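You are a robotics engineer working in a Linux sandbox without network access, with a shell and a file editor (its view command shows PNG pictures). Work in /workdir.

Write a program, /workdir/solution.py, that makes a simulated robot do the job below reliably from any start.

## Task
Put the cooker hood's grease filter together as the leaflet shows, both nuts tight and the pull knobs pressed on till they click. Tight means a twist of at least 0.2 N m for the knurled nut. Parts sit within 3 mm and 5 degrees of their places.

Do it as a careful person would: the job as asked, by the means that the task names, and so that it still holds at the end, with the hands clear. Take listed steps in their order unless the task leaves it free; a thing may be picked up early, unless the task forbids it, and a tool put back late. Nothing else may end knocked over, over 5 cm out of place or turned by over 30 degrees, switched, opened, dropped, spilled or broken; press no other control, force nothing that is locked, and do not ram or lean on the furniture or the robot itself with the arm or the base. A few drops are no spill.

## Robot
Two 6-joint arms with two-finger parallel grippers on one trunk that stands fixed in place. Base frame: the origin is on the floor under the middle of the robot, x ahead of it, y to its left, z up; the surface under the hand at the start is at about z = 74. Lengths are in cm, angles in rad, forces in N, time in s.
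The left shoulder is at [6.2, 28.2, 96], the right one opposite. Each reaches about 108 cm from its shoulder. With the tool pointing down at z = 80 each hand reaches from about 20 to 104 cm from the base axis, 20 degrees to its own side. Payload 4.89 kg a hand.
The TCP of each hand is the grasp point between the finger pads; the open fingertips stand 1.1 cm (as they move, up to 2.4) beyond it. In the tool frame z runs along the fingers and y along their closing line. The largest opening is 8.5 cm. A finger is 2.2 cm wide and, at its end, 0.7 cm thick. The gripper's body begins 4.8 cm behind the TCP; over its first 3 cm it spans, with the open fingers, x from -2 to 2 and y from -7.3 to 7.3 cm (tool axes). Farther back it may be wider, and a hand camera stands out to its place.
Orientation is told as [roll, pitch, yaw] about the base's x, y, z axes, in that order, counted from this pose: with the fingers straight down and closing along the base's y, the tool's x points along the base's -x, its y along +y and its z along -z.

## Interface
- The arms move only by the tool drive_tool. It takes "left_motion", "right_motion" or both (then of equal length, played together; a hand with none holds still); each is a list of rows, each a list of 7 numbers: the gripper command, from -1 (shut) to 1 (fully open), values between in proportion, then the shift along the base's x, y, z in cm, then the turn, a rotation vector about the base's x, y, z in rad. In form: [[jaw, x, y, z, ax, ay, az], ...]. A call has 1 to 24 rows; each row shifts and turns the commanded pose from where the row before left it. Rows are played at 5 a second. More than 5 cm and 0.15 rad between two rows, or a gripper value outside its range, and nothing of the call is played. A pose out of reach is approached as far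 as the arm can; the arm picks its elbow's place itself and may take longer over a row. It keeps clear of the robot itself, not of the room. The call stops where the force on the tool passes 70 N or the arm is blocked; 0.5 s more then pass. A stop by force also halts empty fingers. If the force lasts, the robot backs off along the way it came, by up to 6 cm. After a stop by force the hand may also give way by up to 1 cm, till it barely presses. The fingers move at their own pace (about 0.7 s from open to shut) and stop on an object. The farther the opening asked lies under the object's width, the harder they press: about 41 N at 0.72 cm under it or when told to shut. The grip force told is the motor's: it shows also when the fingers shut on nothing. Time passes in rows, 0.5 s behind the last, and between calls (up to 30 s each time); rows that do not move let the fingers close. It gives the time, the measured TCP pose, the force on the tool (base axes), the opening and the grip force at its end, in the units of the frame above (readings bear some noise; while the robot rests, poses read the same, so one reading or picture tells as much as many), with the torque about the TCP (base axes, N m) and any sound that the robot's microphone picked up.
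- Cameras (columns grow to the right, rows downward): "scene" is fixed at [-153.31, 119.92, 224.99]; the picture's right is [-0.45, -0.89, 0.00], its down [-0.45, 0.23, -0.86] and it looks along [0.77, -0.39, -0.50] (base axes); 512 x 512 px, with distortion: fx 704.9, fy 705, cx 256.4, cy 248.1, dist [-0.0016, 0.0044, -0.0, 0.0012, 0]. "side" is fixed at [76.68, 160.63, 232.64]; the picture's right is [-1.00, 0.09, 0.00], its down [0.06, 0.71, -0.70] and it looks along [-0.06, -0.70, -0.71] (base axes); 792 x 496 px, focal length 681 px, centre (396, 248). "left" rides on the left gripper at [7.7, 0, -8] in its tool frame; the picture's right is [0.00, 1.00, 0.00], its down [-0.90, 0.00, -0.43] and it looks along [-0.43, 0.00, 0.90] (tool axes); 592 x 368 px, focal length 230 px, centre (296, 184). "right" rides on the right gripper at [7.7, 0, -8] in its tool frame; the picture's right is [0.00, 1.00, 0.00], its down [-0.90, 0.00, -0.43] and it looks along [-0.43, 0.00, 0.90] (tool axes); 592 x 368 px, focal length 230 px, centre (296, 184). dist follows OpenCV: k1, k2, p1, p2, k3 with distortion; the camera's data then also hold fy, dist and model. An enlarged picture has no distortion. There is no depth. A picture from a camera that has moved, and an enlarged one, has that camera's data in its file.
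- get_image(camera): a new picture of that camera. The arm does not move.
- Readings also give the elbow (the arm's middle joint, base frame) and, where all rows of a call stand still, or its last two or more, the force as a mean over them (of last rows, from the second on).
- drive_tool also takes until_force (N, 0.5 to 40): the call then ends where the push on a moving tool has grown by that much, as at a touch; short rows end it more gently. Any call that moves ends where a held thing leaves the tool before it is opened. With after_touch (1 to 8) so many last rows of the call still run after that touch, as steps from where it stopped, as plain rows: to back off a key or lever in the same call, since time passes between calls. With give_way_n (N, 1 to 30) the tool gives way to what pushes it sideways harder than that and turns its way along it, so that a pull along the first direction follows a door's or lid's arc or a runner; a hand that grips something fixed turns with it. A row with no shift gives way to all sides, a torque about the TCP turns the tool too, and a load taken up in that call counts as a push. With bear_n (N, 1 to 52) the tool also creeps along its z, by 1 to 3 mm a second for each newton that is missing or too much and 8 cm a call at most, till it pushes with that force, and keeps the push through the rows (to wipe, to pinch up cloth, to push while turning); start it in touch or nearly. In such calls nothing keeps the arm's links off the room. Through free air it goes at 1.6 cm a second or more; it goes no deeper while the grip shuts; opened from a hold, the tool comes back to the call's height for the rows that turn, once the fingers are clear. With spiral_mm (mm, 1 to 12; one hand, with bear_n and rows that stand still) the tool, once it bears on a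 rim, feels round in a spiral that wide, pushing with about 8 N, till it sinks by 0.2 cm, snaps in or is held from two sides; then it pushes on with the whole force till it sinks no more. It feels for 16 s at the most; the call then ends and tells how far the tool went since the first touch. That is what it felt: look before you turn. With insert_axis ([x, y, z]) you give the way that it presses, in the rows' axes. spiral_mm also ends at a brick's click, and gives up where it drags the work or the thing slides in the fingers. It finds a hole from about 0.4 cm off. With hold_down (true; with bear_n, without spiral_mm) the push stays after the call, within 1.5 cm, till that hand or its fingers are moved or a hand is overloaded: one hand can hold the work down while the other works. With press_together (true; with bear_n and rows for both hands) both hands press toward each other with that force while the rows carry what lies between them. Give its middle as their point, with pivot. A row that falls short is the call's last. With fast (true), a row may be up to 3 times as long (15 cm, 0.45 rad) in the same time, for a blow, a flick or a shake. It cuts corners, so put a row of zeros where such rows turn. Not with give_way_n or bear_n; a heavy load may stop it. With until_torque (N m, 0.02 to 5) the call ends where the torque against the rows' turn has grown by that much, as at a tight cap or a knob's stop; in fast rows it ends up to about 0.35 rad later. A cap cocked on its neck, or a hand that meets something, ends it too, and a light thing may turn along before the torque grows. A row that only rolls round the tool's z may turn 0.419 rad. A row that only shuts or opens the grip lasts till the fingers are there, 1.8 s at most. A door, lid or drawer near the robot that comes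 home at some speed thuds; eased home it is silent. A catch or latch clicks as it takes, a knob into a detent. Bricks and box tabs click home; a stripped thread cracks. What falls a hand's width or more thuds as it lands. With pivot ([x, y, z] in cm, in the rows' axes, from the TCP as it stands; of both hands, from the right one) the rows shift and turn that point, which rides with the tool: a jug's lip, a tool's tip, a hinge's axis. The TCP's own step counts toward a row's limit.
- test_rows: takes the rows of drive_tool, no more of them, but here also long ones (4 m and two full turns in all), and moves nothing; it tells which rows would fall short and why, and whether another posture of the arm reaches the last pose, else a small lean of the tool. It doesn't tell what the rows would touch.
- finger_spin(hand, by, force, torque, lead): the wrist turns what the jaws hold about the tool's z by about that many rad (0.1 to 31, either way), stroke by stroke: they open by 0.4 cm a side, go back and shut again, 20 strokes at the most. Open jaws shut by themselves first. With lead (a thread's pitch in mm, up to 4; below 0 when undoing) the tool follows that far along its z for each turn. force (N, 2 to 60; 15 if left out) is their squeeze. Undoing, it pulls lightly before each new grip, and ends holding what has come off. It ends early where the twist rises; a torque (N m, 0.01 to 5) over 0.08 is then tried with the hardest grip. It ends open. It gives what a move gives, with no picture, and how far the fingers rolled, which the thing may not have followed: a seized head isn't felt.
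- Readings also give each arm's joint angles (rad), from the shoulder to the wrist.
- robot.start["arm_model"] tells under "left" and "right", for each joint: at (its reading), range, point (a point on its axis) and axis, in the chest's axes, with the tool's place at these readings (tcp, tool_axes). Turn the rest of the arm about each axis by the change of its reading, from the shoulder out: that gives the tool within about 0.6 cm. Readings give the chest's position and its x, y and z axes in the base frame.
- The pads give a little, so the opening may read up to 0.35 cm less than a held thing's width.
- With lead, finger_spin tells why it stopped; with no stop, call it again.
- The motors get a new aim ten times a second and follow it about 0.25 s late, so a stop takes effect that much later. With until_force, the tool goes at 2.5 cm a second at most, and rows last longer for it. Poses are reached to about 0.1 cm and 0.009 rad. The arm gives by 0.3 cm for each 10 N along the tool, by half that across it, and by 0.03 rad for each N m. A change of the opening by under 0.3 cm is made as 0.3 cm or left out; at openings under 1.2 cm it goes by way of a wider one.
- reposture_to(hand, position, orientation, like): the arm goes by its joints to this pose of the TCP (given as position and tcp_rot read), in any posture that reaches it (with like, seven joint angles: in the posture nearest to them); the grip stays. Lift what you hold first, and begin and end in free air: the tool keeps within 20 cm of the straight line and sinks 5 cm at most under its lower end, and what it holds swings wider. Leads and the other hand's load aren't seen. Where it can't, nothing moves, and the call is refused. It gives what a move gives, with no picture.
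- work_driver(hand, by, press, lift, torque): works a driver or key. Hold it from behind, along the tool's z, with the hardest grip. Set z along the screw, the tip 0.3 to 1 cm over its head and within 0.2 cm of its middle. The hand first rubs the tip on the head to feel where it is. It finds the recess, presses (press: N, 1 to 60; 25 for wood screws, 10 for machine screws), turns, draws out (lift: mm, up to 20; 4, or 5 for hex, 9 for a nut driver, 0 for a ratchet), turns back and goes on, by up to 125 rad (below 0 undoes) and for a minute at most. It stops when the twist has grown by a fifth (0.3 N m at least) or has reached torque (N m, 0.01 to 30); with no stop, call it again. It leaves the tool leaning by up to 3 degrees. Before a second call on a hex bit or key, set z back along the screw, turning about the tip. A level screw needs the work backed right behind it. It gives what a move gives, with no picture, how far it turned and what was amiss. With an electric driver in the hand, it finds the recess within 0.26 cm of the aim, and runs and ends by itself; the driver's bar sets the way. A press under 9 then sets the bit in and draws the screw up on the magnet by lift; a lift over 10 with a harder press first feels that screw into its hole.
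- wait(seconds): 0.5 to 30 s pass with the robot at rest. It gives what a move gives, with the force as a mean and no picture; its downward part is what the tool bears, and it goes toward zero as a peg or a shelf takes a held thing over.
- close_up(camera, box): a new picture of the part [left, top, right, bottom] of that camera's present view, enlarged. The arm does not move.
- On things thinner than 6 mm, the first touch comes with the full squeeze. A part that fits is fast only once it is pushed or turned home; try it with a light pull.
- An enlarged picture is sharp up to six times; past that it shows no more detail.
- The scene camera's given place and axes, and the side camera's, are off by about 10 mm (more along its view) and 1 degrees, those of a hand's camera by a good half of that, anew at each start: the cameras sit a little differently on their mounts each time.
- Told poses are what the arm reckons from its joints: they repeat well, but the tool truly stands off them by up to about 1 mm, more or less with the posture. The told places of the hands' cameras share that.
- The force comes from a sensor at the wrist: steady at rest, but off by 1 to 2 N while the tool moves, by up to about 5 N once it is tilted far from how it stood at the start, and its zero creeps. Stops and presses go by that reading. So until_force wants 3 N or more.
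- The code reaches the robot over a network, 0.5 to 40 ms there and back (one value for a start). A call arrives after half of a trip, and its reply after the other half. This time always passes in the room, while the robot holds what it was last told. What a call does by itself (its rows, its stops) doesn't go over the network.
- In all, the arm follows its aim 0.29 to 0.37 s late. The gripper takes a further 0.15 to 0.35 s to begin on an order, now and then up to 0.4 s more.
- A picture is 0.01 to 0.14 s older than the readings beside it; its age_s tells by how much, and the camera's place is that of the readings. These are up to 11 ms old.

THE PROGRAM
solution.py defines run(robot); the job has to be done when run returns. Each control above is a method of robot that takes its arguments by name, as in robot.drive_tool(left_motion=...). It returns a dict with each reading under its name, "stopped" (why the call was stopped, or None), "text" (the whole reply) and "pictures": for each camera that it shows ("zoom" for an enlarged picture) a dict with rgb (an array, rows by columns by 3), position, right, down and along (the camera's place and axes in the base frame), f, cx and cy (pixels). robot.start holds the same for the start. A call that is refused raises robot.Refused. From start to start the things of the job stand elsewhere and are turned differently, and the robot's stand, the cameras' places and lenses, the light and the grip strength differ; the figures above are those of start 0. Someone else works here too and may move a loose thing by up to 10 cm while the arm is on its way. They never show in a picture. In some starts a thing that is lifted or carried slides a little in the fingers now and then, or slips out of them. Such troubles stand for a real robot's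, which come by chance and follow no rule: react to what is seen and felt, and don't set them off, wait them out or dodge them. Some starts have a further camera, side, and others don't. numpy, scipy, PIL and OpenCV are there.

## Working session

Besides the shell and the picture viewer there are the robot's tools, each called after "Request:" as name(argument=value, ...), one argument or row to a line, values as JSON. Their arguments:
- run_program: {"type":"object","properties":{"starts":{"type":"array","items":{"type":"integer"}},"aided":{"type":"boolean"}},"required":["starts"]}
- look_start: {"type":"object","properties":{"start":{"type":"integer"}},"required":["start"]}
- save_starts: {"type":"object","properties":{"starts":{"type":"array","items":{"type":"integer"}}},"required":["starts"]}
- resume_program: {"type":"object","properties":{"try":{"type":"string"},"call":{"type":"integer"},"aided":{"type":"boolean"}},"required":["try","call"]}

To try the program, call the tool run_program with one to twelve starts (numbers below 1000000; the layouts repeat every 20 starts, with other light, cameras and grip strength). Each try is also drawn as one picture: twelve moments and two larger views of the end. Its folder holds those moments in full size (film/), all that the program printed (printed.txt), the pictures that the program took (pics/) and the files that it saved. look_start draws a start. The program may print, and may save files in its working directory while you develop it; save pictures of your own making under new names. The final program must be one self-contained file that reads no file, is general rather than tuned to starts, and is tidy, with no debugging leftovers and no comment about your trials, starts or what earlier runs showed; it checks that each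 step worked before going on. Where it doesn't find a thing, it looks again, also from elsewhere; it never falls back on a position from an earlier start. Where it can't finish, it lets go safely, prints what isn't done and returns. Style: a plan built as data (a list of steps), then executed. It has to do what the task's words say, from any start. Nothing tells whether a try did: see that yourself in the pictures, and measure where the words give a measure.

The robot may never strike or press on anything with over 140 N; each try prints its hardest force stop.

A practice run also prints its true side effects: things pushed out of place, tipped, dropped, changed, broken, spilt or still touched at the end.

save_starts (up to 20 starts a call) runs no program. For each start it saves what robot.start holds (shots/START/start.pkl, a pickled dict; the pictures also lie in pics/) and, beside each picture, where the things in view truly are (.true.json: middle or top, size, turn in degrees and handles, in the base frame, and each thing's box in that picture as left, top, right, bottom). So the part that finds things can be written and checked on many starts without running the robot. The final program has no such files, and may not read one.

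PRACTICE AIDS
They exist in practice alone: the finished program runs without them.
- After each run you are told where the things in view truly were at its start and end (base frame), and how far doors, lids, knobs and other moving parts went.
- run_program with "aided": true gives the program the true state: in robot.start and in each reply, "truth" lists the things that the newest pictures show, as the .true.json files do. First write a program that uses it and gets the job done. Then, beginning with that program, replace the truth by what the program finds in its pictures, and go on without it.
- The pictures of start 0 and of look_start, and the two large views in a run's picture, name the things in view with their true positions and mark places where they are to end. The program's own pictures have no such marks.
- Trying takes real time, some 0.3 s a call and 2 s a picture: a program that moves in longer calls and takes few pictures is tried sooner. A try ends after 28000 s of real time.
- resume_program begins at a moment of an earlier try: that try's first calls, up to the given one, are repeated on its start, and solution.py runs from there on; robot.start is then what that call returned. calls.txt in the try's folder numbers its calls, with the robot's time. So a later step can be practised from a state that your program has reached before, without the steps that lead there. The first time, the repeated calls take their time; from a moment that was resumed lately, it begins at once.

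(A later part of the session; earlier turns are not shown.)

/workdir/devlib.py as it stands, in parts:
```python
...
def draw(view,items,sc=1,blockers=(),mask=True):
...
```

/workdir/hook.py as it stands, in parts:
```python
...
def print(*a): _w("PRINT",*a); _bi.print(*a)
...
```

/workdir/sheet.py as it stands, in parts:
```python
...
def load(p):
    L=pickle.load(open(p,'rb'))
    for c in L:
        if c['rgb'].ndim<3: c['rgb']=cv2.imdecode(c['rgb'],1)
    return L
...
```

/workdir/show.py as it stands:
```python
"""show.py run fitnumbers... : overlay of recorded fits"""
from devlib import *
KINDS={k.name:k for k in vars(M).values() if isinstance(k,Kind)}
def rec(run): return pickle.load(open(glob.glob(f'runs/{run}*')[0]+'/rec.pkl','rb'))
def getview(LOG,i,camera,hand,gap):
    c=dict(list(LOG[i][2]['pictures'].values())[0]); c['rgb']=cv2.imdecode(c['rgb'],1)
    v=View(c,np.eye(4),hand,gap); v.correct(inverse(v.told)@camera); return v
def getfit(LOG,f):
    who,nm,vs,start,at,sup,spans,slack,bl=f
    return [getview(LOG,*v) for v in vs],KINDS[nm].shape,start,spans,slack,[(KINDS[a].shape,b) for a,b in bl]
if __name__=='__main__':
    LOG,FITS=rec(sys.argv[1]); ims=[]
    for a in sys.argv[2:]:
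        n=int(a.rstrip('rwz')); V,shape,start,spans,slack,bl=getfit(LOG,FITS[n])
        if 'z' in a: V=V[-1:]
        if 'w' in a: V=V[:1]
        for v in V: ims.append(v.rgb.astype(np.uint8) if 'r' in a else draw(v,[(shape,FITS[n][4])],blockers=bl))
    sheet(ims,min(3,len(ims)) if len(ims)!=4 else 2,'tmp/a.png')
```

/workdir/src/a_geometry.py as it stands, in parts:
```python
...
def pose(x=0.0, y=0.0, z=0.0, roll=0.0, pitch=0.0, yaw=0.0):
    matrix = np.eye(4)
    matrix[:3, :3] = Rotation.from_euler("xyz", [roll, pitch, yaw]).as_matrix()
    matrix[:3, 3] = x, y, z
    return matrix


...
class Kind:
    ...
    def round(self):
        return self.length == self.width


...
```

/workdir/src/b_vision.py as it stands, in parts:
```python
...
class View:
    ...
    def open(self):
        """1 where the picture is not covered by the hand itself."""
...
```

View /workdir/tmp/a.png

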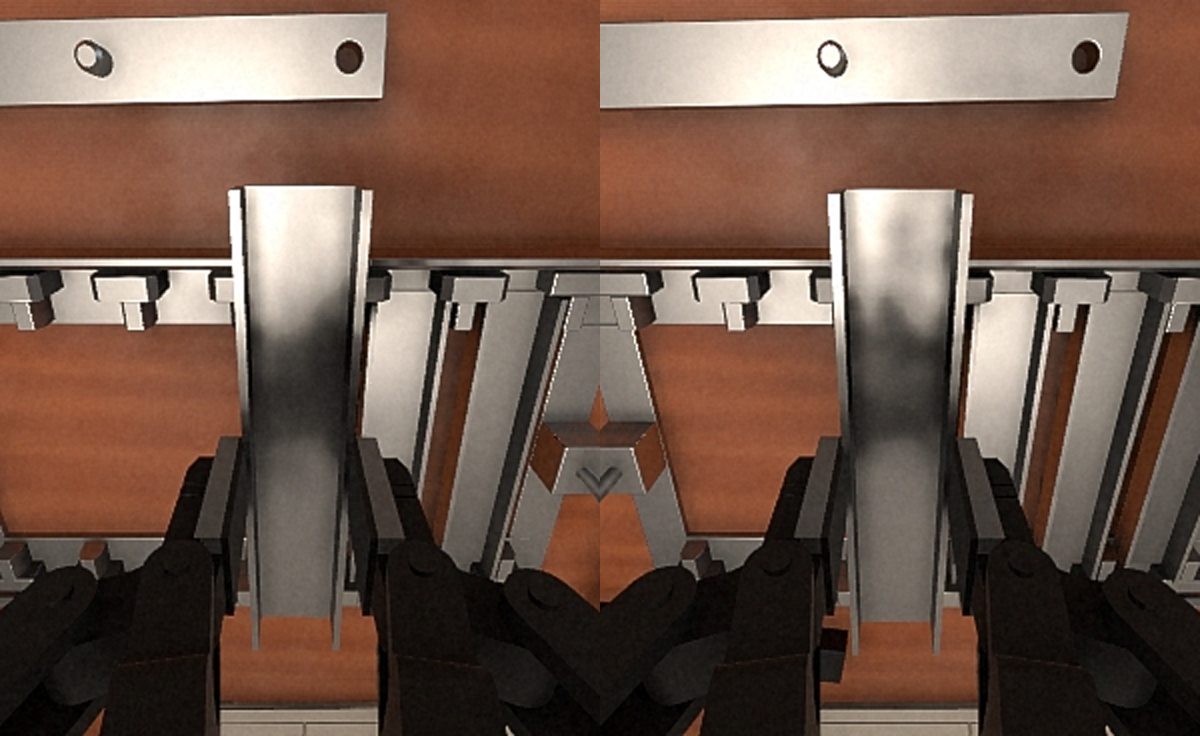

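```bash
cd /workdir && python3 - <<'E'
from show import *
LOG,FITS=rec('011')
ims=[]
V,shape,start,spans,slack,bl=getfit(LOG,FITS[68])
for at in (start,FITS[68][4]):
    ims.append(draw(V[0],[(shape,at)],sc=3)[:, 600:1200])
cv2.imwrite('tmp/a.png',np.hstack(ims)[200:,...,::-1])
E
```

```text
(no output)
```

View /workdir/tmp/a.png

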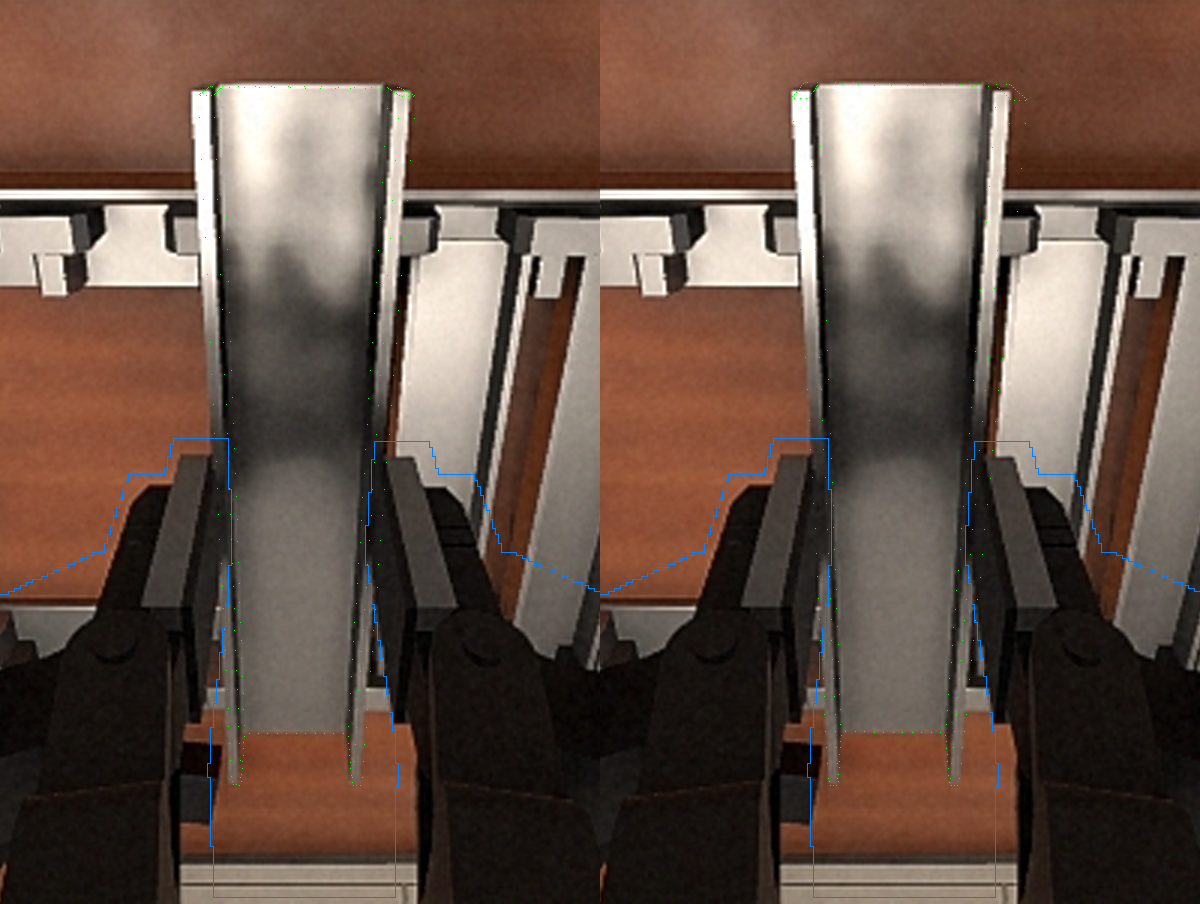

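```bash
cd /workdir && cat > t6.py <<'E'
from show import *
LOG,FITS=rec(sys.argv[1]); name='left'
st=LOG[0][2]; m=st['arm_model'][name]
if len(sys.argv)<3: print(m)
pts=np.array(m['point']);ax=np.array(m['axis']);at=np.array(m['at'])
def jac(q):
    R=np.eye(3);t=np.zeros(3);A=[];P=[]
    for p,a,d in zip(pts,ax,np.array(q)-at):
        a2=R@a;p2=R@p+t;A.append(a2);P.append(p2)
        r=Rotation.from_rotvec(a2*d).as_matrix();R=r@R;t=r@(t-p2)+p2
    tcp=R@np.array(m['tcp'])+t
    return np.array([np.r_[np.cross(a,tcp-p),a] for a,p in zip(A,P)]).T
cmd=pose(*st[name+'_position'],*st[name+'_tcp_rot']); prev=st
use=[0,1,3,4,5,6]
for i,(n,k,r) in enumerate(LOG):
    if n=='drive_tool' and name+'_motion' in k:
        old=cmd.copy()
        for row in k[name+'_motion']:
            cmd[:3,3]+=row[1:4]; cmd[:3,:3]=Rotation.from_rotvec(row[4:]).as_matrix()@cmd[:3,:3]
        me=pose(*r[name+'_position'],*r[name+'_tcp_rot'])
        if r['stopped']: cmd=me.copy(); print(i,'stop'); prev=r; continue
        J=jac(r[name+'_joint angles'])[:,use]
        dif=lambda a,b: np.r_[a[:3,3]-b[:3,3],Rotation.from_matrix(a[:3,:3]@b[:3,:3].T).as_rotvec()]
        e=np.linalg.solve(J,dif(me,cmd)); c=np.linalg.solve(J,dif(cmd,old))
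        dq=(np.array(r[name+'_joint angles'])-prev[name+'_joint angles'])[use]
        if 60<i<205: print(i,'cmd',np.clip(c*1000,-99,99).round(0).astype(int),'dq',np.clip(dq*1000,-99,99).round(0).astype(int),'err',(e*1000).round(1), dif(me,cmd)[:3].round(2))
        prev=r
E
python3 t6.py 011 | cut -c1-900
```

```text
{'at': [-0.01117, 0.32097, 0.0, 1.39085, 1.71217, 1.57027, -0.01169], 'range': [[-2.96706, 2.96706], [-1.65806, 1.95477], [0.0, 0.0], [0.03491, 2.86234], [-1.15192, 4.76475], [-2.96706, 2.96706], [-3.05433, 3.05433]], 'point': [[6.0, 42.0, 0.0], [6.15, 28.2, 0.0], [6.15, 28.2, 0.0], [19.42, 41.45, 40.33], [58.22, 41.88, 34.82], [58.37, 29.18, 34.82], [68.37, 29.29, 24.83]], 'axis': [[0.0, 0.0, -1.0], [-0.0111, 0.9999, 0.0], [0.0, 0.0, 0.0], [-0.0111, 0.9999, 0.0], [0.0111, -0.9999, 0.0], [0.9999, 0.0111, 0.0005], [-0.0005, 0.0004, 1.0]], 'slides': [False, False, False, False, False, False, False], 'tcp': [68.38, 29.28, 10.62], 'tool_axes': [[-1.0, 0.0006, -0.0005], [0.0006, 1.0, -0.0004], [0.0005, -0.0004, -1.0]]}
75 cmd [0 0 0 0 0 0] dq [2 2 0 0 1 2] err [ 2.   3.6 -5.4 -5.4  1.1  1.9] [ 0.06 -0.02  0.08]
76 cmd [ 99  99 -99  99  -3 -99] dq [ 99  99  99  99  -8 -99] err [-0.1  0.9 -1.1 -1.  -1.2  3.3] [ 0.03 -0.02 -0.01]
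79 cmd [ 2 45 13 57  5 -3] dq [ 3 41 14 60  5 -4] err [ 0.9 -1.7 -0.5 -1.  -1.3  2.3] [ 0.04 -0.07  0.09]
80 cmd [-1 99 15 99  0  1] dq [ 0 99 21 99  0  0] err [ 1.8 -1.7  0.4  1.9 -1.4  1.2] [ 0.06 -0.1   0.09]
83 cmd [-2  0 -1 -3  0  0] dq [-1  0  1  2  0 -1] err [ 1.5 -2.1  2.6  5.8 -1.5 -1.1] [ 0.03 -0.1   0.08]
84 cmd [0 0 0 0 0 0] dq [ 1  2 -3 -9  3  0] err [ 3.8 -0.7 -2.8 -4.2  2.8  1.3] [ 0.05 -0.1   0.08]
85 cmd [ 99  99 -99 -99   9  99] dq [ 99  99 -99 -99  -7  99] err [-1.5  0.1 -1.6 -1.3 -4.8 -4.3] [ 0.06 -0.03  0.05]
88 cmd [-10  99 -99 -10   1 -12] dq [-10  99 -99  -5   2 -11] err [-0.7  1.1 -3.3 -3.1 -3.5 -3.8] [ 0.07 -0.05  0.03]
89 cmd [-1  6  4 12 -1  0] dq [ 0  7  3 10  0 -2] err [-1.1  2.  -4.8 -4.8 -2.2 -4.4] [ 0.1  -0.    0.01]
90 cmd [ 0 -1  2  2 -1  1] dq [2 0 0 0 0 2] err [ 0.   2.4 -5.3 -5.9 -0.9 -3.6] [ 0.07 -0.04 -0.01]
91 cmd [-1  0  1  1 -1 -1] dq [-2  0  0 -2  0 -2] err [-0.1  1.8 -6.8 -9.2  0.3 -4. ] [0.08 0.   0.07]
94 stop
95 cmd [0 0 0 0 0 0] dq [0 0 0 0 0 0] err [-0. -0.  0.  0. -0.  2.] [0. 0. 0.]
96 cmd [  0 -67 -30 -97   0   0] dq [  0 -72 -24 -95   0   0] err [-0.2  0.6 -0.4  0.2 -0.   1.8] [ 0.02  0.01 -0.02]
97 cmd [0 0 0 0 0 0] dq [0 0 0 0 0 0] err [-0.2  0.6 -0.4  0.2 -0.   1.8] [ 0.02  0.01 -0.02]
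98 cmd [ -7  45 -99 -69   1  -8] dq [ -9  42 -99 -64  -2  -8] err [-1.4  0.1  0.5  1.3 -3.9  0. ] [ 0.03 -0.   -0.01]
102 cmd [0 0 0 0 0 0] dq [0 0 2 2 0 0] err [-1.2 -1.   3.4  5.1 -3.6  0.2] [-0.   -0.   -0.02]
103 cmd [-99 -99  99  99   5 -99] dq [-99 -99  99  99   6 -99] err [-0.1  1.2 -1.5 -2.5 -2.9  4.2] [-0.   -0.06 -0.04]
106 cmd [-1 35 14 53 -1 -3] dq [-2 32 19 60 -4 -4] err [-0.6 -0.5  3.3  5.6 -3.2  4.6] [-0.02 -0.04 -0.04]
107 cmd [ 1 79  9 83  0  0] dq [ 2 78 12 80  4  2] err [-0.3 -0.2  2.3  2.  -1.   6.9] [-0.07 -0.   -0.05]
110 cmd [ 0  0  2  4 -2 -2] dq [ 0 -2  3  9 -2 -7] err [-0.8 -1.   5.   6.  -1.1  2.1] [-0.1   0.03 -0.06]
111 cmd [ 1  1 -3 -4  0  5] dq [ 0  2 -1 -2  0  2] err [-0.6  0.2  4.1  8.2 -1.2 -2. ] [-0.02  0.01 -0.07]
112 cmd [ 0 -1  1 -2  0  4] dq [ 0 -3  1  0  0  7] err [-1.1 -2.2  6.3 10.  -1.3  2.3] [-0.04  0.04  0.01]
113 cmd [0 0 0 0 0 0] dq [0 0 0 0 0 0] err [-1.1 -2.2  6.3 10.  -1.3  2.3] [-0.04  0.04  0.01]
114 cmd [ 99  99 -99 -99  -2  99] dq [ 99  96 -99 -99   0  99] err [-0.7 -1.1  2.9  1.  -1.2  1.8] [-0.08  0.04 -0.03]
117 cmd [-14  99 -99  -2   0 -12] dq [-16  99 -99  12  -2 -16] err [-1.  -2.7  8.2  9.4 -2.8 -1.6] [-0.09  0.03 -0.06]
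118 cmd [ 0  8 -3  1  1  3] dq [ 2  8 -7 -7  2 10] err [ 0.2 -0.4  1.5 -0.5 -0.7  5.4] [-0.08 -0.01 -0.04]
119 cmd [-1 -2  7 10 -2 -7] dq [ -2  -1   9  16  -4 -10] err [-0.8 -1.5  5.4  6.7 -1.2  1.3] [-0.05  0.04 -0.05]
120 cmd [ 1  1 -4 -7  1  4] dq [2 0 0 0 2 0] err [-0.5 -2.7  9.5 14.  -1.8 -1.6] [-0.05  0.01 -0.07]
123 stop
124 cmd [0 0 0 0 0 0] dq [  0   3  -9 -14   2   0] err [  0.8   3.   -8.3 -13.1   2.2   1.8] [ 0.01 -0.01  0.  ]
125 cmd [  0 -60 -31 -91   0   0] dq [  0 -64 -21 -87   0   0] err [  0.8   2.   -5.7 -11.5   2.2   1.8] [-0.06  0.01 -0.01]
126 cmd [0 0 0 0 0 0] dq [0 0 0 0 0 0] err [  0.8   2.   -5.7 -11.5   2.2   1.8] [-0.06  0.01 -0.01]
127 cmd [ -1 -14  -6 -15  -1   0] dq [ -2 -16  -3 -10  -2   7] err [-1.   1.  -3.4 -7.3 -1.2  7. ] [-0.01  0.05  0.  ]
131 cmd [0 0 0 0 0 0] dq [0 0 0 0 0 0] err [-0.9  1.1 -3.6 -7.3 -1.2  7.1] [-0.01  0.04  0.  ]
132 cmd [-99 -99  99  85   3  99] dq [-99 -99  99  99   2  99] err [ -1.8   0.4  -3.9 -12.4  -2.    4.1] [-0.1   0.03  0.  ]
135 cmd [ 1 36 12 52  0  1] dq [ 2 32 19 63  0  0] err [-1.7 -2.4  2.4 -1.  -2.6  3.6] [-0.09  0.02  0.04]
136 cmd [ 0 78  7 77  1  1] dq [-2 76 10 79  0  0] err [-1.8 -0.4  0.6 -0.7 -2.6  1.9] [-0.03  0.04 -0.01]
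139 cmd [ 0 -2  1  0  0  2] dq [0 0 0 0 0 0] err [-1.8  1.6 -1.1 -0.5 -2.6  0. ] [ 0.03  0.05 -0.06]
140 cmd [ 0 -2  2  0  0  2] dq [ 2 -3  6  0  0  0] err [-1.4 -1.1  1.8 -0.2 -2.6 -1.3] [-0.07  0.    0.  ]
141 cmd [ 0  3 -3  0  0  1] dq [-2  3 -6  0  0  9] err [-1.3  0.5  0.4 -0.1 -2.6  6.9] [-0.02  0.01 -0.04]
142 cmd [ 0 -2  1  0  0 -8] dq [ 0 -3  4  0  0 -9] err [-2.6 -1.3  1.7 -0.5 -2.6  4.7] [-0.07  0.08  0.01]
143 cmd [ 1  2 -1  0  0  2] dq [ 2  2 -2  0  0  2] err [-1.3 -0.2  1.2  0.1 -2.6  5.1] [-0.04  0.   -0.03]
144 cmd [-1 -1  0 -1  0  0] dq [-2  0 -2 -2  0 -2] err [-1.3 -1.  -0.3 -2.3 -2.6  4.3] [-0.    0.01  0.05]
145 cmd [0 0 0 0 0 0] dq [0 0 0 0 0 0] err [-1.2 -1.  -0.7 -2.6 -2.6  4.4] [0.01 0.01 0.06]
146 cmd [ 99  99 -99 -99   1 -99] dq [ 99  99 -99 -99   3 -99] err [ 0.9  1.1 -3.2 -6.2 -0.2  3.7] [-0.05 -0.06 -0.  ]
149 cmd [-19  99 -99 -12  -4 -15] dq [-23  99 -99   2  -7 -15] err [-0.6 -0.5  1.  -0.4 -2.5  5.6] [-0.04 -0.01 -0.01]
150 cmd [ 1  8 -2  3  2 -2] dq [ 2  9 -7 -7  0  1] err [ -0.7   0.8  -4.3 -10.8  -3.7   8.9] [-0.08 -0.02  0.02]
151 cmd [ 0 -1  5 10  1 -3] dq [ 0 -2  5 14  0 -8] err [-0.5  1.1 -4.4 -7.8 -5.1  3.4] [-0.03 -0.08  0.03]
152 cmd [ 0  0  0 -3  1  6] dq [ 1 -1  4  3  9 10] err [ 0.5 -0.8  0.4 -0.1  1.3  7.8] [-0.02 -0.    0.04]
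153 cmd [-1  2 -5 -8 -6 -4] dq [ -1   3  -9 -16  -9  -2] err [ 0.4  1.2 -4.6 -9.6  0.1 11.1] [-0.06 -0.01  0.01]
154 cmd [ 0 -2  5 10  1 -3] dq [ 0 -3  9 14  0 -8] err [ 0.2 -0.5  0.7 -3.2 -1.3  5.2] [-0.11 -0.01 -0.03]
155 cmd [ 0  2 -5 -6  1  6] dq [ 0  1 -4 -3  0  0] err [ 0.2 -0.8  0.6 -0.7 -2.7 -0.4] [-0.05 -0.06  0.03]
158 cmd [ 0  1  0 -1  2  6] dq [  0   6  -8 -12   0   8] err [ -1.5   3.5  -8.8 -13.1  -4.6   1.6] [ 0.04 -0.01 -0.01]
159 cmd [ 2 -4  9 12  2 -2] dq [ 3 -7 12 15  9  4] err [ 0.3  0.5 -3.3 -6.6  0.2  7.1] [-0.03 -0.01  0.04]
160 cmd [-2  3 -6 -7 -5 -6] dq [ -3   1   2   2  -9 -12] err [-0.2 -0.7  2.  -0.2 -2.8  1.3] [-0.09 -0.02 -0.03]
161 cmd [ 0  1 -5 -6  3  6] dq [  0   4 -14 -19   0   8] err [ -0.3   3.1  -7.9 -13.6  -4.7   4.9] [-0.05 -0.08 -0.02]
162 cmd [ 0 -4 10 14  2 -4] dq [ 1 -2  8 17  9  2] err [  0.3   3.2  -7.7 -10.3  -0.1   9.3] [ 0.04 -0.04 -0.  ]
163 cmd [-1  0  0 -3 -5 -4] dq [ -1  -3   4   0  -9 -10] err [-0.3  1.  -3.5 -6.2 -2.2  3.3] [-0.01 -0.02  0.02]
166 cmd [ 1  3 -6 -7  2  5] dq [0 0 0 0 0 0] err [-1.  -1.7  2.9  1.1 -4.6 -2.2] [-0.07 -0.01  0.01]
167 cmd [ 1  3 -6 -7  2  5] dq [  0   7 -12 -15   0   8] err [-1.1  1.9 -4.2 -8.1 -6.8  2. ] [-0.05 -0.07 -0.04]
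168 cmd [ 0 -4  7  9  2 -4] dq [ 1 -2  0  0  9  2] err [ -0.    4.2 -11.8 -17.6  -1.1   7.3] [ 0.03 -0.03  0.02]
169 cmd [-1 -2  8  9 -6 -5] dq [-1 -4 14 17 -7 -7] err [-0.3  1.4 -3.5 -6.9 -2.   6.1] [-0.03 -0.01 -0.02]
170 cmd [  0   3  -8 -11   1   1] dq [ 0  0 -6 -3  0  0] err [-0.4  0.1 -0.2  0.4 -2.8  5.3] [ 0.01 -0.04  0.01]
171 cmd [ 0  1 -3 -7  1  1] dq [  1   2  -5 -13   2   0] err [-0.6  0.6 -2.1 -5.3 -3.4  3.3] [-0.04 -0.02 -0.01]
174 cmd [ 0  0  1  4 -1  2] dq [ 0  4 -3 -1  0  2] err [ -0.2   2.7  -7.5 -11.2  -2.6   1.4] [ 0.01 -0.05  0.01]
175 cmd [ 0 -2  5  6 -1  2] dq [ 0 -4  3  3  0 -2] err [ -0.1   2.2  -7.8 -14.5  -1.8  -0.7] [-0.05 -0.02  0.03]
176 cmd [ 0  0  0  3 -1  2] dq [-1  0  7 12 -2  9] err [ 0.1  0.9 -3.1 -4.3 -1.2  6.2] [ 0.01 -0.04  0.03]
177 cmd [  0   1  -5 -10  -1  -7] dq [  1   2  -5 -12   2  -9] err [ 0.6  1.7 -4.5 -7.7  0.6  4.5] [-0.03 -0.02 -0.01]
178 cmd [ 0 -1  1  3 -2  2] dq [ 0  0 -5 -2  0  2] err [  1.2   3.   -9.  -13.9   2.4   2.8] [-0.01 -0.03  0.03]
181 stop
182 cmd [0 0 0 0 0 0] dq [-3 -2  0 -2 -9 -4] err [-3.2 -0.8  1.5  0.4 -9.5 -4.2] [0.   0.01 0.  ]
183 cmd [  0 -58 -32 -90   0   0] dq [  0 -63 -20 -86   0   0] err [-2.9 -1.9  3.   0.8 -9.5 -3.9] [-0.05  0.    0.02]
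184 cmd [0 0 0 0 0 0] dq [0 0 0 0 0 0] err [-2.9 -1.7  3.2  1.1 -9.5 -3.9] [-0.05  0.    0.  ]
185 cmd [  4 -14  -6 -17   8   6] dq [  3 -12  -9 -19   9   4] err [-2.5 -1.   2.2  0.7 -8.5 -5.3] [-0.04 -0.01 -0.02]
189 cmd [0 0 0 0 0 0] dq [0 0 0 0 0 2] err [-2.8 -0.2  0.6 -2.1 -9.1 -3.7] [-0.04 -0.   -0.03]
190 cmd [-99  69 -99 -39  -8 -99] dq [-99 -99  99  99  -4 -99] err [-2.8  1.  -0.  -2.4 -6.5  2.7] [-0.03 -0.   -0.08]
193 cmd [ 2 34  6 35  4 -5] dq [ 4 35  5 35  7 -5] err [-0.6  1.  -0.8 -1.1 -2.8  2.4] [ 0.02 -0.02 -0.04]
194 cmd [-2 74 14 85 -4  0] dq [ 0 71 19 90  0  0] err [ 1.4  1.9 -0.7  1.9  0.8  2. ] [ 0.05 -0.05 -0.07]
197 cmd [-2 -1  0 -3 -4  0] dq [ -4   0  -5 -10  -5  -3] err [ 1.   4.4 -6.6 -8.5 -2.2 -1. ] [ 0.1  -0.08 -0.11]
198 cmd [ 0 -2  6 10  3  3] dq [ 2 -3  7  9  5 10] err [ 2.   2.7 -4.8 -7.1  2.   6.4] [ 0.04 -0.06 -0.06]
199 cmd [-1  2 -2 -1 -4 -7] dq [ -2   0   4   8  -7 -10] err [ 1.5  1.  -0.4  2.  -1.3  3.3] [ 0.08 -0.09 -0.02]
200 cmd [ 1  2 -4 -9  3  3] dq [  0   1  -7 -15   2   0] err [-0.5  2.5 -3.2 -6.3 -4.3 -1.3] [ 0.01 -0.08 -0.1 ]
201 cmd [ 2 -1  3  8  3  5] dq [ 2  0  0  5  5 10] err [ 0.7  3.7 -7.  -8.2 -0.8  6.4] [ 0.11 -0.02 -0.06]
202 cmd [-1 -1  4  2 -4 -8] dq [ 2  0  1  3  0 -7] err [ 3.5  5.1 -7.2 -5.8  3.5  6.5] [ 0.15 -0.07 -0.11]
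203 cmd [0 0 0 0 0 0] dq [-2  0  4  2  0 -2] err [ 1.7  3.2 -3.  -2.   2.2  4.7] [ 0.05 -0.03 -0.11]
204 cmd [ 99  99 -99 -99  -3  99] dq [ 99  99 -99 -99  -3  99] err [ 0.5  3.6 -4.8 -1.5 -2.2  0.5] [ 0.08 -0.13 -0.07]
212 stop
225 stop
235 stop
245 stop
257 stop
```

```bash
cd /workdir && python3 - <<'E'
from show import *
for run in ('011','010'):
  LOG,FITS=rec(run)
  for name in ('left','right'):
    Q=np.array([r[name+'_joint angles'] for n,k,r in LOG if n=='drive_tool' and name+'_motion' in k])
    if len(Q)<30: continue
    for j in (0,1,3,4,5,6):
        q=np.unique(Q[:,j]); steps=np.arange(0.0022,0.02,0.000002)
        p=np.abs(np.exp(2j*np.pi*q[None]/steps[:,None]).mean(1)); b=p.argmax()
        print(run,name,j,len(q),'step %.5f power %.2f'%(steps[b],p[b]))
LOG,FITS=rec('011')
Q=np.array([r['left_joint angles'] for n,k,r in LOG[149:182] if n=='drive_tool'])
print(Q)
E
```

```text
011 left 0 43 step 0.00234 power 0.58
011 left 1 65 step 0.00234 power 0.51
011 left 3 74 step 0.00234 power 0.55
011 left 4 75 step 0.00234 power 0.53
011 left 5 21 step 0.00234 power 0.65
011 left 6 56 step 0.00234 power 0.55
010 left 0 53 step 0.00234 power 0.55
010 left 1 77 step 0.00234 power 0.57
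010 left 3 90 step 0.00234 power 0.52
010 left 4 87 step 0.00234 power 0.55
010 left 5 17 step 0.00228 power 0.63
010 left 6 64 step 0.00234 power 0.56
010 right 0 38 step 0.00234 power 0.48
010 right 1 67 step 0.00234 power 0.51
010 right 3 78 step 0.00234 power 0.55
010 right 4 77 step 0.00234 power 0.53
010 right 5 19 step 0.00238 power 0.52
010 right 6 64 step 0.00234 power 0.44
[[0.302 0.806 0.    1.321 2.128 1.567 0.297]
 [0.304 0.815 0.    1.314 2.121 1.567 0.298]
 [0.304 0.813 0.    1.319 2.135 1.567 0.29 ]
 [0.305 0.812 0.    1.323 2.138 1.576 0.3  ]
 [0.304 0.815 0.    1.314 2.122 1.567 0.298]
 [0.304 0.812 0.    1.323 2.136 1.567 0.29 ]
 [0.304 0.813 0.    1.319 2.133 1.567 0.29 ]
 [0.304 0.819 0.    1.311 2.121 1.567 0.298]
 [0.307 0.812 0.    1.323 2.136 1.576 0.302]
 [0.304 0.813 0.    1.325 2.138 1.567 0.29 ]
 [0.304 0.817 0.    1.311 2.119 1.567 0.298]
 [0.305 0.815 0.    1.319 2.136 1.576 0.3  ]
 [0.304 0.812 0.    1.323 2.136 1.567 0.29 ]
 [0.304 0.812 0.    1.323 2.136 1.567 0.29 ]
 [0.304 0.819 0.    1.311 2.121 1.567 0.298]
 [0.305 0.817 0.    1.311 2.121 1.576 0.3  ]
 [0.304 0.813 0.    1.325 2.138 1.569 0.293]
 [0.304 0.813 0.    1.319 2.135 1.569 0.293]
 [0.305 0.815 0.    1.314 2.122 1.571 0.293]
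 [0.305 0.819 0.    1.311 2.121 1.571 0.295]
 [0.305 0.815 0.    1.314 2.124 1.571 0.293]
 [0.304 0.815 0.    1.321 2.136 1.569 0.302]
 [0.305 0.817 0.    1.316 2.124 1.571 0.293]
 [0.305 0.817 0.    1.311 2.122 1.571 0.295]
 [0.305 0.85  0.    1.326 2.175 1.571 0.295]]
```

```bash
cd /workdir && cat > solution.py <<'E'
import numpy as np, pickle
def run(robot):
    L=[]
    def go(tag,rows,**k):
        r=robot.drive_tool(left_motion=rows,**k); L.append((tag,rows,r['left_position'],r['left_tcp_rot'],r['left_joint angles'],r['t']))
    z=[1,0,0,0,0,0,0]
    go('go',[[1,0.5,-2.4,-2.0,0,0,0]]*10+[z])
    for ax,st in ((1,0.03),(2,0.03),(3,0.05),(6,0.002)):
        for sg in (1,-1):
            for i in range(12):
                row=list(z); row[ax]=sg*st; go('ax%d'%ax,[row])
    for i in range(4): go('still',[z]*5)
    rng=np.random.default_rng(0)
    for i in range(14):
        d=rng.uniform(-1,1,3)*[0.5,0.5,0]
        go('up',[[1,d[0],d[1],2.0,0,0,0]])
        go('down',[[1,0,0,-0.2,0,0,0]]*10+[z])
    for i in range(20): go('fine',[[1,0,0,-0.15,0,0,0]])
    pickle.dump((robot.start['left_position'],L),open('exp.pkl','wb'))
E
```

```text
(no output)
```

Request:
run_program(
  starts=[0],
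)

```text
start 0: the program ran to its end; ended at 171 s after 149 calls; force stops 0; side effects: none; picture: runs/012_start0/film.png
truly, at the start (base frame, cm): filter frame middle [72.6, 5.0, 76.4], turned -90.0 degrees; grease trough middle [62.2, 24.6, 74.7], turned -97.0 degrees; grease trough middle [54.8, 37.7, 74.7], turned 12.0 degrees; grease trough middle [66.0, 42.6, 74.7], turned 129.0 degrees; grease trough middle [79.8, 24.4, 74.7], turned -89.0 degrees; grease trough middle [81.4, 35.2, 74.7], turned -87.0 degrees; grease trough middle [66.1, 54.6, 74.7], turned -109.0 degrees; baffle middle [70.5, -20.7, 74.7], turned -169.0 degrees; baffle middle [71.9, -41.9, 74.7], turned -32.0 degrees; baffle middle [62.5, -30.1, 74.7], turned 174.0 degrees; baffle middle [85.6, -8.0, 74.7], turned 170.0 degrees; baffle middle [82.2, -29.1, 74.7], turned -10.0 degrees; clamp bar middle [58.4, -4.9, 75.0], turned -89.0 degrees; knurled nut middle [92.6, -12.1, 74.7], turned 148.0 degrees; pull knob middle [86.3, 17.0, 75.4], turned -85.0 degrees; knurled nut middle [89.0, -37.4, 74.7], turned -46.0 degrees
truly, at the end (base frame, cm): filter frame middle [72.6, 5.0, 76.4], turned -90.0 degrees; grease trough middle [62.2, 24.6, 74.7], turned -97.0 degrees; grease trough middle [54.8, 37.7, 74.7], turned 12.0 degrees; grease trough middle [66.0, 42.6, 74.7], turned 129.0 degrees; grease trough middle [79.8, 24.4, 74.7], turned -89.0 degrees; grease trough middle [81.4, 35.2, 74.7], turned -87.0 degrees; grease trough middle [66.1, 54.6, 74.7], turned -109.0 degrees; baffle middle [70.5, -20.7, 74.7], turned -169.0 degrees; baffle middle [71.9, -41.9, 74.7], turned -32.0 degrees; baffle middle [62.5, -30.1, 74.7], turned 174.0 degrees; baffle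 middle [85.6, -8.0, 74.7], turned 170.0 degrees; baffle middle [82.2, -29.1, 74.7], turned -10.0 degrees; clamp bar middle [58.4, -4.9, 75.0], turned -89.0 degrees; knurled nut middle [92.6, -12.1, 74.7], turned 148.0 degrees; pull knob middle [86.3, 17.0, 75.4], turned -85.0 degrees; knurled nut middle [89.0, -37.4, 74.7], turned -46.0 degrees
```

```bash
cd /workdir && python3 - <<'E'
import pickle,numpy as np
np.set_printoptions(precision=3,suppress=True,linewidth=160)
p0,L=pickle.load(open('runs/012_start0/exp.pkl','rb'))
c=np.r_[p0,0,0,0]
for tag,rows,p,r,q,t in L:
    c=c+np.array(rows)[:,1:].sum(0)
    if tag!='up': print(tag,c[[0,1,2,5]],'err',np.round(np.array(p)-c[:3],2),np.round((np.array(r)-c[3:])*1000).astype(int),np.round(np.array(q)[[0,1,3,4,5,6]]/0.0017453).astype(int))
E
```

```text
go [73.37  5.26 86.61  0.  ] err [ 0.01 -0.01  0.01] [0 0 0] [ 185  442  693 1135  900  185]
ax1 [73.4   5.26 86.61  0.  ] err [-0.02 -0.    0.  ] [0 0 0] [ 185  442  694 1136  900  185]
ax1 [73.43  5.26 86.61  0.  ] err [-0.05 -0.    0.  ] [0 0 0] [ 185  442  694 1136  900  185]
ax1 [73.46  5.26 86.61  0.  ] err [ 0.02 -0.04 -0.01] [0 0 0] [ 185  443  691 1135  900  185]
ax1 [73.49  5.26 86.61  0.  ] err [0.03 0.04 0.01] [0 0 0] [ 185  443  691 1135  900  184]
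ax1 [73.52  5.26 86.61  0.  ] err [-0.01  0.04  0.02] [0 0 0] [ 185  443  691 1135  900  184]
ax1 [73.55  5.26 86.61  0.  ] err [-0.04  0.04  0.02] [0 0 0] [ 185  443  691 1135  900  184]
ax1 [73.58  5.26 86.61  0.  ] err [-0.    0.03  0.  ] [0 0 0] [ 185  444  689 1134  900  184]
ax1 [73.61  5.26 86.61  0.  ] err [-0.03  0.04  0.02] [0 0 0] [ 185  444  690 1134  900  184]
ax1 [73.64  5.26 86.61  0.  ] err [-0.06  0.04  0.01] [0 0 0] [ 185  444  690 1134  900  184]
ax1 [73.67  5.26 86.61  0.  ] err [ 0.01 -0.05  0.02] [0 0 0] [ 185  445  687 1133  900  185]
ax1 [73.7   5.26 86.61  0.  ] err [-0.02 -0.05  0.02] [0 0 0] [ 185  445  687 1133  900  185]
ax1 [73.73  5.26 86.61  0.  ] err [-0.02  0.07  0.01] [0 0 0] [ 184  445  687 1133  900  184]
ax1 [73.7   5.26 86.61  0.  ] err [0.01 0.07 0.01] [0 0 0] [ 184  445  687 1133  900  184]
ax1 [73.67  5.26 86.61  0.  ] err [0.04 0.07 0.01] [0 0 0] [ 184  445  687 1133  900  184]
ax1 [73.64  5.26 86.61  0.  ] err [ 0.04 -0.04  0.04] [0 0 0] [ 185  445  687 1133  900  185]
ax1 [73.61  5.26 86.61  0.  ] err [-0.02  0.02  0.04] [0 0 0] [ 185  444  690 1134  900  185]
ax1 [73.58  5.26 86.61  0.  ] err [0.01 0.02 0.04] [0 0 0] [ 185  444  689 1134  900  185]
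ax1 [73.55  5.26 86.61  0.  ] err [0.04 0.02 0.04] [0 0 0] [ 185  444  689 1134  900  185]
ax1 [73.52  5.26 86.61  0.  ] err [0.07 0.02 0.04] [0 0 0] [ 185  444  689 1134  900  185]
ax1 [73.49  5.26 86.61  0.  ] err [-0.    0.05  0.04] [0 0 0] [ 185  443  692 1135  900  184]
ax1 [73.46  5.26 86.61  0.  ] err [0.03 0.05 0.04] [0 0 0] [ 185  443  692 1135  900  184]
ax1 [73.43  5.26 86.61  0.  ] err [0.06 0.05 0.04] [0 0 0] [ 185  443  692 1135  900  184]
ax1 [73.4   5.26 86.61  0.  ] err [-0.03  0.01  0.  ] [0 0 0] [ 185  442  694 1136  900  185]
ax1 [73.37  5.26 86.61  0.  ] err [ 0.01  0.02 -0.02] [0 0 0] [ 185  442  694 1136  900  185]
ax2 [73.37  5.29 86.61  0.  ] err [ 0.01 -0.01 -0.01] [0 0 0] [ 185  442  694 1136  900  185]
ax2 [73.37  5.32 86.61  0.  ] err [ 0.01 -0.04 -0.01] [0 0 0] [ 185  442  694 1136  900  185]
ax2 [73.37  5.35 86.61  0.  ] err [0.06 0.02 0.  ] [0 0 0] [ 184  442  694 1136  900  184]
ax2 [73.37  5.38 86.61  0.  ] err [-0.03  0.03 -0.01] [0 0 0] [ 184  440  697 1137  900  184]
ax2 [73.37  5.41 86.61  0.  ] err [-0.03 -0.01  0.  ] [0 0 0] [ 184  440  696 1137  900  184]
ax2 [73.37  5.44 86.61  0.  ] err [-0.03 -0.04  0.  ] [0 0 0] [ 184  440  696 1137  900  184]
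ax2 [73.37  5.47 86.61  0.  ] err [0.01 0.04 0.01] [0 0 0] [ 184  440  697 1137  900  183]
ax2 [73.37  5.5  86.61  0.  ] err [ 0.01 -0.    0.01] [0 0 0] [ 184  440  697 1137  900  183]
ax2 [73.37  5.53 86.61  0.  ] err [ 0.01 -0.03  0.01] [0 0 0] [ 184  440  697 1137  900  183]
ax2 [73.37  5.56 86.61  0.  ] err [ 0.01 -0.06  0.01] [0 0 0] [ 184  440  697 1137  900  183]
ax2 [73.37  5.59 86.61  0.  ] err [0.06 0.04 0.  ] [0 0 0] [ 183  440  697 1137  900  182]
ax2 [73.37  5.62 86.61  0.  ] err [-0.04  0.05  0.02] [0 0 0] [ 183  439  699 1138  900  182]
ax2 [73.37  5.59 86.61  0.  ] err [-0.04  0.08  0.02] [0 0 0] [ 183  439  699 1138  900  182]
ax2 [73.37  5.56 86.61  0.  ] err [-0.04  0.11  0.02] [0 0 0] [ 183  439  699 1138  900  182]
ax2 [73.37  5.53 86.61  0.  ] err [-0.03  0.02  0.01] [0 0 0] [ 183  440  697 1137  900  183]
ax2 [73.37  5.5  86.61  0.  ] err [-0.03  0.06  0.02] [0 0 0] [ 183  440  697 1137  900  183]
ax2 [73.37  5.47 86.61  0.  ] err [-0.03  0.09  0.02] [0 0 0] [ 183  440  697 1137  900  183]
ax2 [73.37  5.44 86.61  0.  ] err [-0.05  0.02  0.02] [0 0 0] [ 184  440  697 1137  900  184]
ax2 [73.37  5.41 86.61  0.  ] err [0.02 0.01 0.02] [0 0 0] [ 184  441  695 1136  900  184]
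ax2 [73.37  5.38 86.61  0.  ] err [0.02 0.05 0.02] [0 0 0] [ 184  441  695 1136  900  184]
ax2 [73.37  5.35 86.61  0.  ] err [0.02 0.08 0.02] [0 0 0] [ 184  441  695 1136  900  184]
ax2 [73.37  5.32 86.61  0.  ] err [-0.01 -0.02  0.01] [0 0 0] [ 185  441  695 1136  900  185]
ax2 [73.37  5.29 86.61  0.  ] err [-0.01  0.02  0.01] [0 0 0] [ 185  441  695 1136  900  185]
ax2 [73.37  5.26 86.61  0.  ] err [-0.01  0.05  0.01] [0 0 0] [ 185  441  695 1136  900  185]
ax3 [73.37  5.26 86.66  0.  ] err [-0.01  0.05 -0.04] [0 0 0] [ 185  441  695 1136  900  185]
ax3 [73.37  5.26 86.71  0.  ] err [-0.02  0.08  0.01] [0 0 0] [ 185  440  694 1135  900  185]
ax3 [73.37  5.26 86.76  0.  ] err [-0.02  0.08 -0.04] [0 0 0] [ 185  440  694 1135  900  185]
ax3 [73.37  5.26 86.81  0.  ] err [-0.03  0.06  0.04] [0 0 0] [ 185  440  694 1134  900  185]
ax3 [73.37  5.26 86.86  0.  ] err [-0.03  0.06 -0.01] [0 0 0] [ 185  440  694 1134  900  185]
ax3 [73.37  5.26 86.91  0.  ] err [-0.02  0.05  0.01] [0 0 0] [ 185  439  693 1133  900  185]
ax3 [73.37  5.26 86.96  0.  ] err [-0.02  0.05 -0.05] [0 0 0] [ 185  439  693 1133  900  185]
ax3 [73.37  5.26 87.01  0.  ] err [-0.02  0.05  0.03] [0 0 0] [ 185  439  693 1132  900  185]
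ax3 [73.37  5.26 87.06  0.  ] err [-0.02  0.05 -0.03] [0 0 0] [ 185  439  693 1132  900  185]
ax3 [73.37  5.26 87.11  0.  ] err [-0.02  0.08  0.03] [0 0 0] [ 185  438  692 1131  900  185]
ax3 [73.37  5.26 87.16  0.  ] err [-0.02  0.08 -0.02] [0 0 0] [ 185  438  692 1131  900  185]
ax3 [73.37  5.26 87.21  0.  ] err [-0.02  0.06  0.03] [0 0 0] [ 185  438  692 1129  900  185]
ax3 [73.37  5.26 87.16  0.  ] err [-0.02  0.07 -0.03] [0 0 0] [ 185  438  692 1130  900  185]
ax3 [73.37  5.26 87.11  0.  ] err [-0.02  0.07  0.01] [0 0 0] [ 185  438  692 1130  900  185]
ax3 [73.37  5.26 87.06  0.  ] err [-0.02  0.07 -0.03] [0 0 0] [ 185  439  693 1132  900  185]
ax3 [73.37  5.26 87.01  0.  ] err [-0.02  0.07  0.02] [0 0 0] [ 185  439  693 1132  900  185]
ax3 [73.37  5.26 86.96  0.  ] err [-0.03  0.04 -0.01] [0 0 0] [ 185  439  693 1133  900  185]
ax3 [73.37  5.26 86.91  0.  ] err [-0.03  0.04  0.03] [0 0 0] [ 185  439  693 1133  900  185]
ax3 [73.37  5.26 86.86  0.  ] err [-0.03  0.05 -0.02] [0 0 0] [ 185  440  694 1134  900  185]
ax3 [73.37  5.26 86.81  0.  ] err [-0.03  0.04  0.03] [0 0 0] [ 185  440  694 1134  900  185]
ax3 [73.37  5.26 86.76  0.  ] err [-0.02  0.06 -0.01] [0 0 0] [ 185  440  694 1135  900  185]
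ax3 [73.37  5.26 86.71  0.  ] err [-0.02  0.06  0.03] [0 0 0] [ 185  440  694 1135  900  185]
ax3 [73.37  5.26 86.66  0.  ] err [-0.02  0.05 -0.02] [0 0 0] [ 185  441  695 1136  900  185]
ax3 [73.37  5.26 86.61  0.  ] err [-0.02  0.05  0.03] [0 0 0] [ 185  441  695 1136  900  185]
ax6 [73.37   5.26  86.61   0.002] err [-0.02  0.05  0.03] [ 0  0 -2] [ 185  441  695 1136  900  185]
ax6 [73.37   5.26  86.61   0.004] err [-0.02  0.05  0.03] [ 0  0 -4] [ 185  441  695 1136  900  185]
ax6 [73.37   5.26  86.61   0.006] err [-0.03  0.05  0.03] [0 0 3] [ 185  441  695 1136  900  190]
ax6 [73.37   5.26  86.61   0.008] err [-0.03  0.05  0.04] [0 0 1] [ 185  441  695 1136  900  190]
ax6 [73.37  5.26 86.61  0.01] err [-0.03  0.05  0.03] [ 0  0 -1] [ 185  441  695 1136  900  190]
ax6 [73.37   5.26  86.61   0.012] err [-0.03  0.05  0.03] [ 0  0 -3] [ 185  441  695 1136  900  190]
ax6 [73.37   5.26  86.61   0.014] err [-0.02  0.05  0.04] [ 0  0 -5] [ 185  441  695 1136  900  190]
ax6 [73.37   5.26  86.61   0.016] err [-0.03  0.05  0.03] [0 0 1] [ 185  441  695 1136  900  195]
ax6 [73.37   5.26  86.61   0.018] err [-0.03  0.05  0.03] [ 0  0 -1] [ 185  441  695 1136  900  195]
ax6 [73.37  5.26 86.61  0.02] err [-0.03  0.05  0.03] [ 0  0 -3] [ 185  441  695 1136  900  195]
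ax6 [73.37   5.26  86.61   0.022] err [-0.03  0.05  0.03] [ 0  0 -5] [ 185  441  695 1136  900  195]
ax6 [73.37   5.26  86.61   0.024] err [-0.03  0.05  0.04] [0 0 2] [ 185  441  695 1136  900  200]
ax6 [73.37   5.26  86.61   0.022] err [-0.03  0.04  0.04] [0 0 4] [ 185  441  695 1136  900  200]
ax6 [73.37  5.26 86.61  0.02] err [-0.03  0.04  0.04] [ 0  0 -4] [ 185  441  695 1136  900  195]
ax6 [73.37   5.26  86.61   0.018] err [-0.03  0.04  0.04] [0 0 0] [ 185  441  695 1136  900  195]
ax6 [73.37   5.26  86.61   0.016] err [-0.03  0.04  0.04] [0 0 2] [ 185  441  695 1136  900  195]
ax6 [73.37   5.26  86.61   0.014] err [-0.03  0.04  0.04] [0 0 4] [ 185  441  695 1136  900  195]
ax6 [73.37   5.26  86.61   0.012] err [-0.03  0.04  0.04] [ 0  0 -4] [ 185  441  695 1136  900  190]
ax6 [73.37  5.26 86.61  0.01] err [-0.03  0.04  0.04] [ 0  0 -2] [ 185  441  695 1136  900  190]
ax6 [73.37   5.26  86.61   0.008] err [-0.03  0.04  0.04] [0 0 0] [ 185  441  695 1136  900  190]
ax6 [73.37   5.26  86.61   0.006] err [-0.03  0.04  0.04] [0 0 2] [ 185  441  695 1136  900  190]
ax6 [73.37   5.26  86.61   0.004] err [-0.03  0.04  0.04] [0 0 4] [ 185  441  695 1136  900  190]
ax6 [73.37   5.26  86.61   0.002] err [-0.03  0.04  0.04] [ 0  0 -2] [ 185  441  695 1136  900  185]
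ax6 [73.37  5.26 86.61  0.  ] err [-0.03  0.04  0.04] [0 0 0] [ 185  441  695 1136  900  185]
still [73.37  5.26 86.61  0.  ] err [-0.03  0.04  0.04] [0 0 0] [ 185  441  695 1136  900  185]
still [73.37  5.26 86.61  0.  ] err [-0.03  0.04  0.04] [0 0 0] [ 185  441  695 1136  900  185]
still [73.37  5.26 86.61  0.  ] err [-0.03  0.04  0.04] [0 0 0] [ 185  441  695 1136  900  185]
still [73.37  5.26 86.61  0.  ] err [-0.03  0.04  0.04] [0 0 0] [ 185  441  695 1136  900  185]
down [73.507  5.03  86.61   0.   ] err [ 0.03 -0.04  0.03] [0 0 0] [ 187  445  687 1133  900  186]
down [73.023  5.343 86.61   0.   ] err [0.02 0.03 0.01] [0 0 0] [ 186  437  702 1140  900  185]
down [73.13   5.573 86.61   0.   ] err [-0.01  0.06  0.02] [0 0 0] [ 183  436  703 1140  900  183]
down [73.565  5.888 86.61   0.   ] err [-0.01  0.02 -0.01] [0 0 0] [ 180  440  697 1137  900  180]
down [73.923  5.422 86.61   0.   ] err [0.02 0.04 0.  ] [0 0 0] [ 183  447  684 1131  900  182]
down [73.598  5.785 86.61   0.   ] err [0.02 0.06 0.05] [0 0 0] [ 181  441  695 1136  900  180]
down [73.398  5.708 86.61   0.   ] err [ 0.02 -0.01 -0.01] [0 0 0] [ 182  440  698 1138  900  182]
down [73.022  5.878 86.61   0.   ] err [ 0.03 -0.02 -0.02] [0 0 0] [ 182  434  708 1142  900  181]
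down [73.138  5.762 86.61   0.   ] err [0.02 0.03 0.03] [0 0 0] [ 182  436  704 1141  900  182]
down [73.618  5.948 86.61   0.   ] err [ 0.04 -0.02  0.01] [0 0 0] [ 180  441  695 1136  900  180]
down [73.807  5.837 86.61   0.   ] err [-0.04  0.04  0.03] [0 0 0] [ 180  443  692 1135  900  180]
down [74.028  5.862 86.61   0.   ] err [ 0.05 -0.    0.  ] [0 0 0] [ 179  447  686 1132  900  179]
down [74.014  6.251 86.61   0.   ] err [ 0.05 -0.01  0.01] [0 0 0] [ 177  444  690 1134  900  176]
down [73.872  6.323 86.61   0.   ] err [ 0.06 -0.    0.02] [0 0 0] [ 177  441  694 1136  900  176]
fine [73.872  6.323 86.46   0.   ] err [ 0.03 -0.03  0.01] [0 0 0] [ 177  442  695 1138  900  176]
fine [73.872  6.323 86.31   0.   ] err [ 0.05 -0.01  0.  ] [0 0 0] [ 177  443  696 1139  900  176]
fine [73.872  6.323 86.16   0.   ] err [ 0.04 -0.01  0.03] [0 0 0] [ 177  444  697 1141  900  176]
fine [73.872  6.323 86.01   0.   ] err [ 0.05 -0.01 -0.01] [0 0 0] [ 177  445  698 1143  900  176]
fine [73.872  6.323 85.86   0.   ] err [ 0.07 -0.    0.03] [0 0 0] [ 176  446  698 1144  900  176]
fine [73.872  6.323 85.71   0.   ] err [ 0.04  0.03 -0.04] [0 0 0] [ 176  447  699 1146  900  176]
fine [73.872  6.323 85.56   0.   ] err [ 0.05 -0.02 -0.01] [0 0 0] [ 176  448  700 1148  900  176]
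fine [73.872  6.323 85.41   0.   ] err [ 0.04 -0.01  0.  ] [0 0 0] [ 176  449  701 1149  900  176]
fine [73.872  6.323 85.26   0.   ] err [ 0.03 -0.    0.03] [0 0 0] [ 176  449  701 1151  900  176]
fine [73.872  6.323 85.11   0.   ] err [ 0.03 -0.01 -0.04] [0 0 0] [ 176  450  702 1153  900  176]
fine [73.872  6.323 84.96   0.   ] err [ 0.03 -0.01  0.03] [0 0 0] [ 176  451  703 1154  900  176]
fine [73.872  6.323 84.81   0.   ] err [ 0.04 -0.    0.02] [0 0 0] [ 176  452  704 1156  900  176]
fine [73.872  6.323 84.66   0.   ] err [0.04 0.01 0.  ] [0 0 0] [ 176  453  704 1158  900  176]
fine [73.872  6.323 84.51   0.   ] err [ 0.04 -0.01  0.05] [0 0 0] [ 176  454  705 1159  900  176]
fine [73.872  6.323 84.36   0.   ] err [ 0.05 -0.01 -0.04] [0 0 0] [ 176  455  706 1161  900  176]
fine [73.872  6.323 84.21   0.   ] err [0.06 0.01 0.05] [0 0 0] [ 176  456  706 1162  900  176]
fine [73.872  6.323 84.06   0.   ] err [ 0.06 -0.   -0.03] [0 0 0] [ 176  457  707 1164  900  176]
fine [73.872  6.323 83.91   0.   ] err [ 0.07 -0.01  0.03] [0 0 0] [ 176  458  707 1165  900  176]
fine [73.872  6.323 83.76   0.   ] err [ 0.07 -0.    0.04] [0 0 0] [ 176  459  708 1167  900  176]
fine [73.872  6.323 83.61   0.   ] err [0.05 0.01 0.  ] [0 0 0] [ 176  460  709 1169  900  176]
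```

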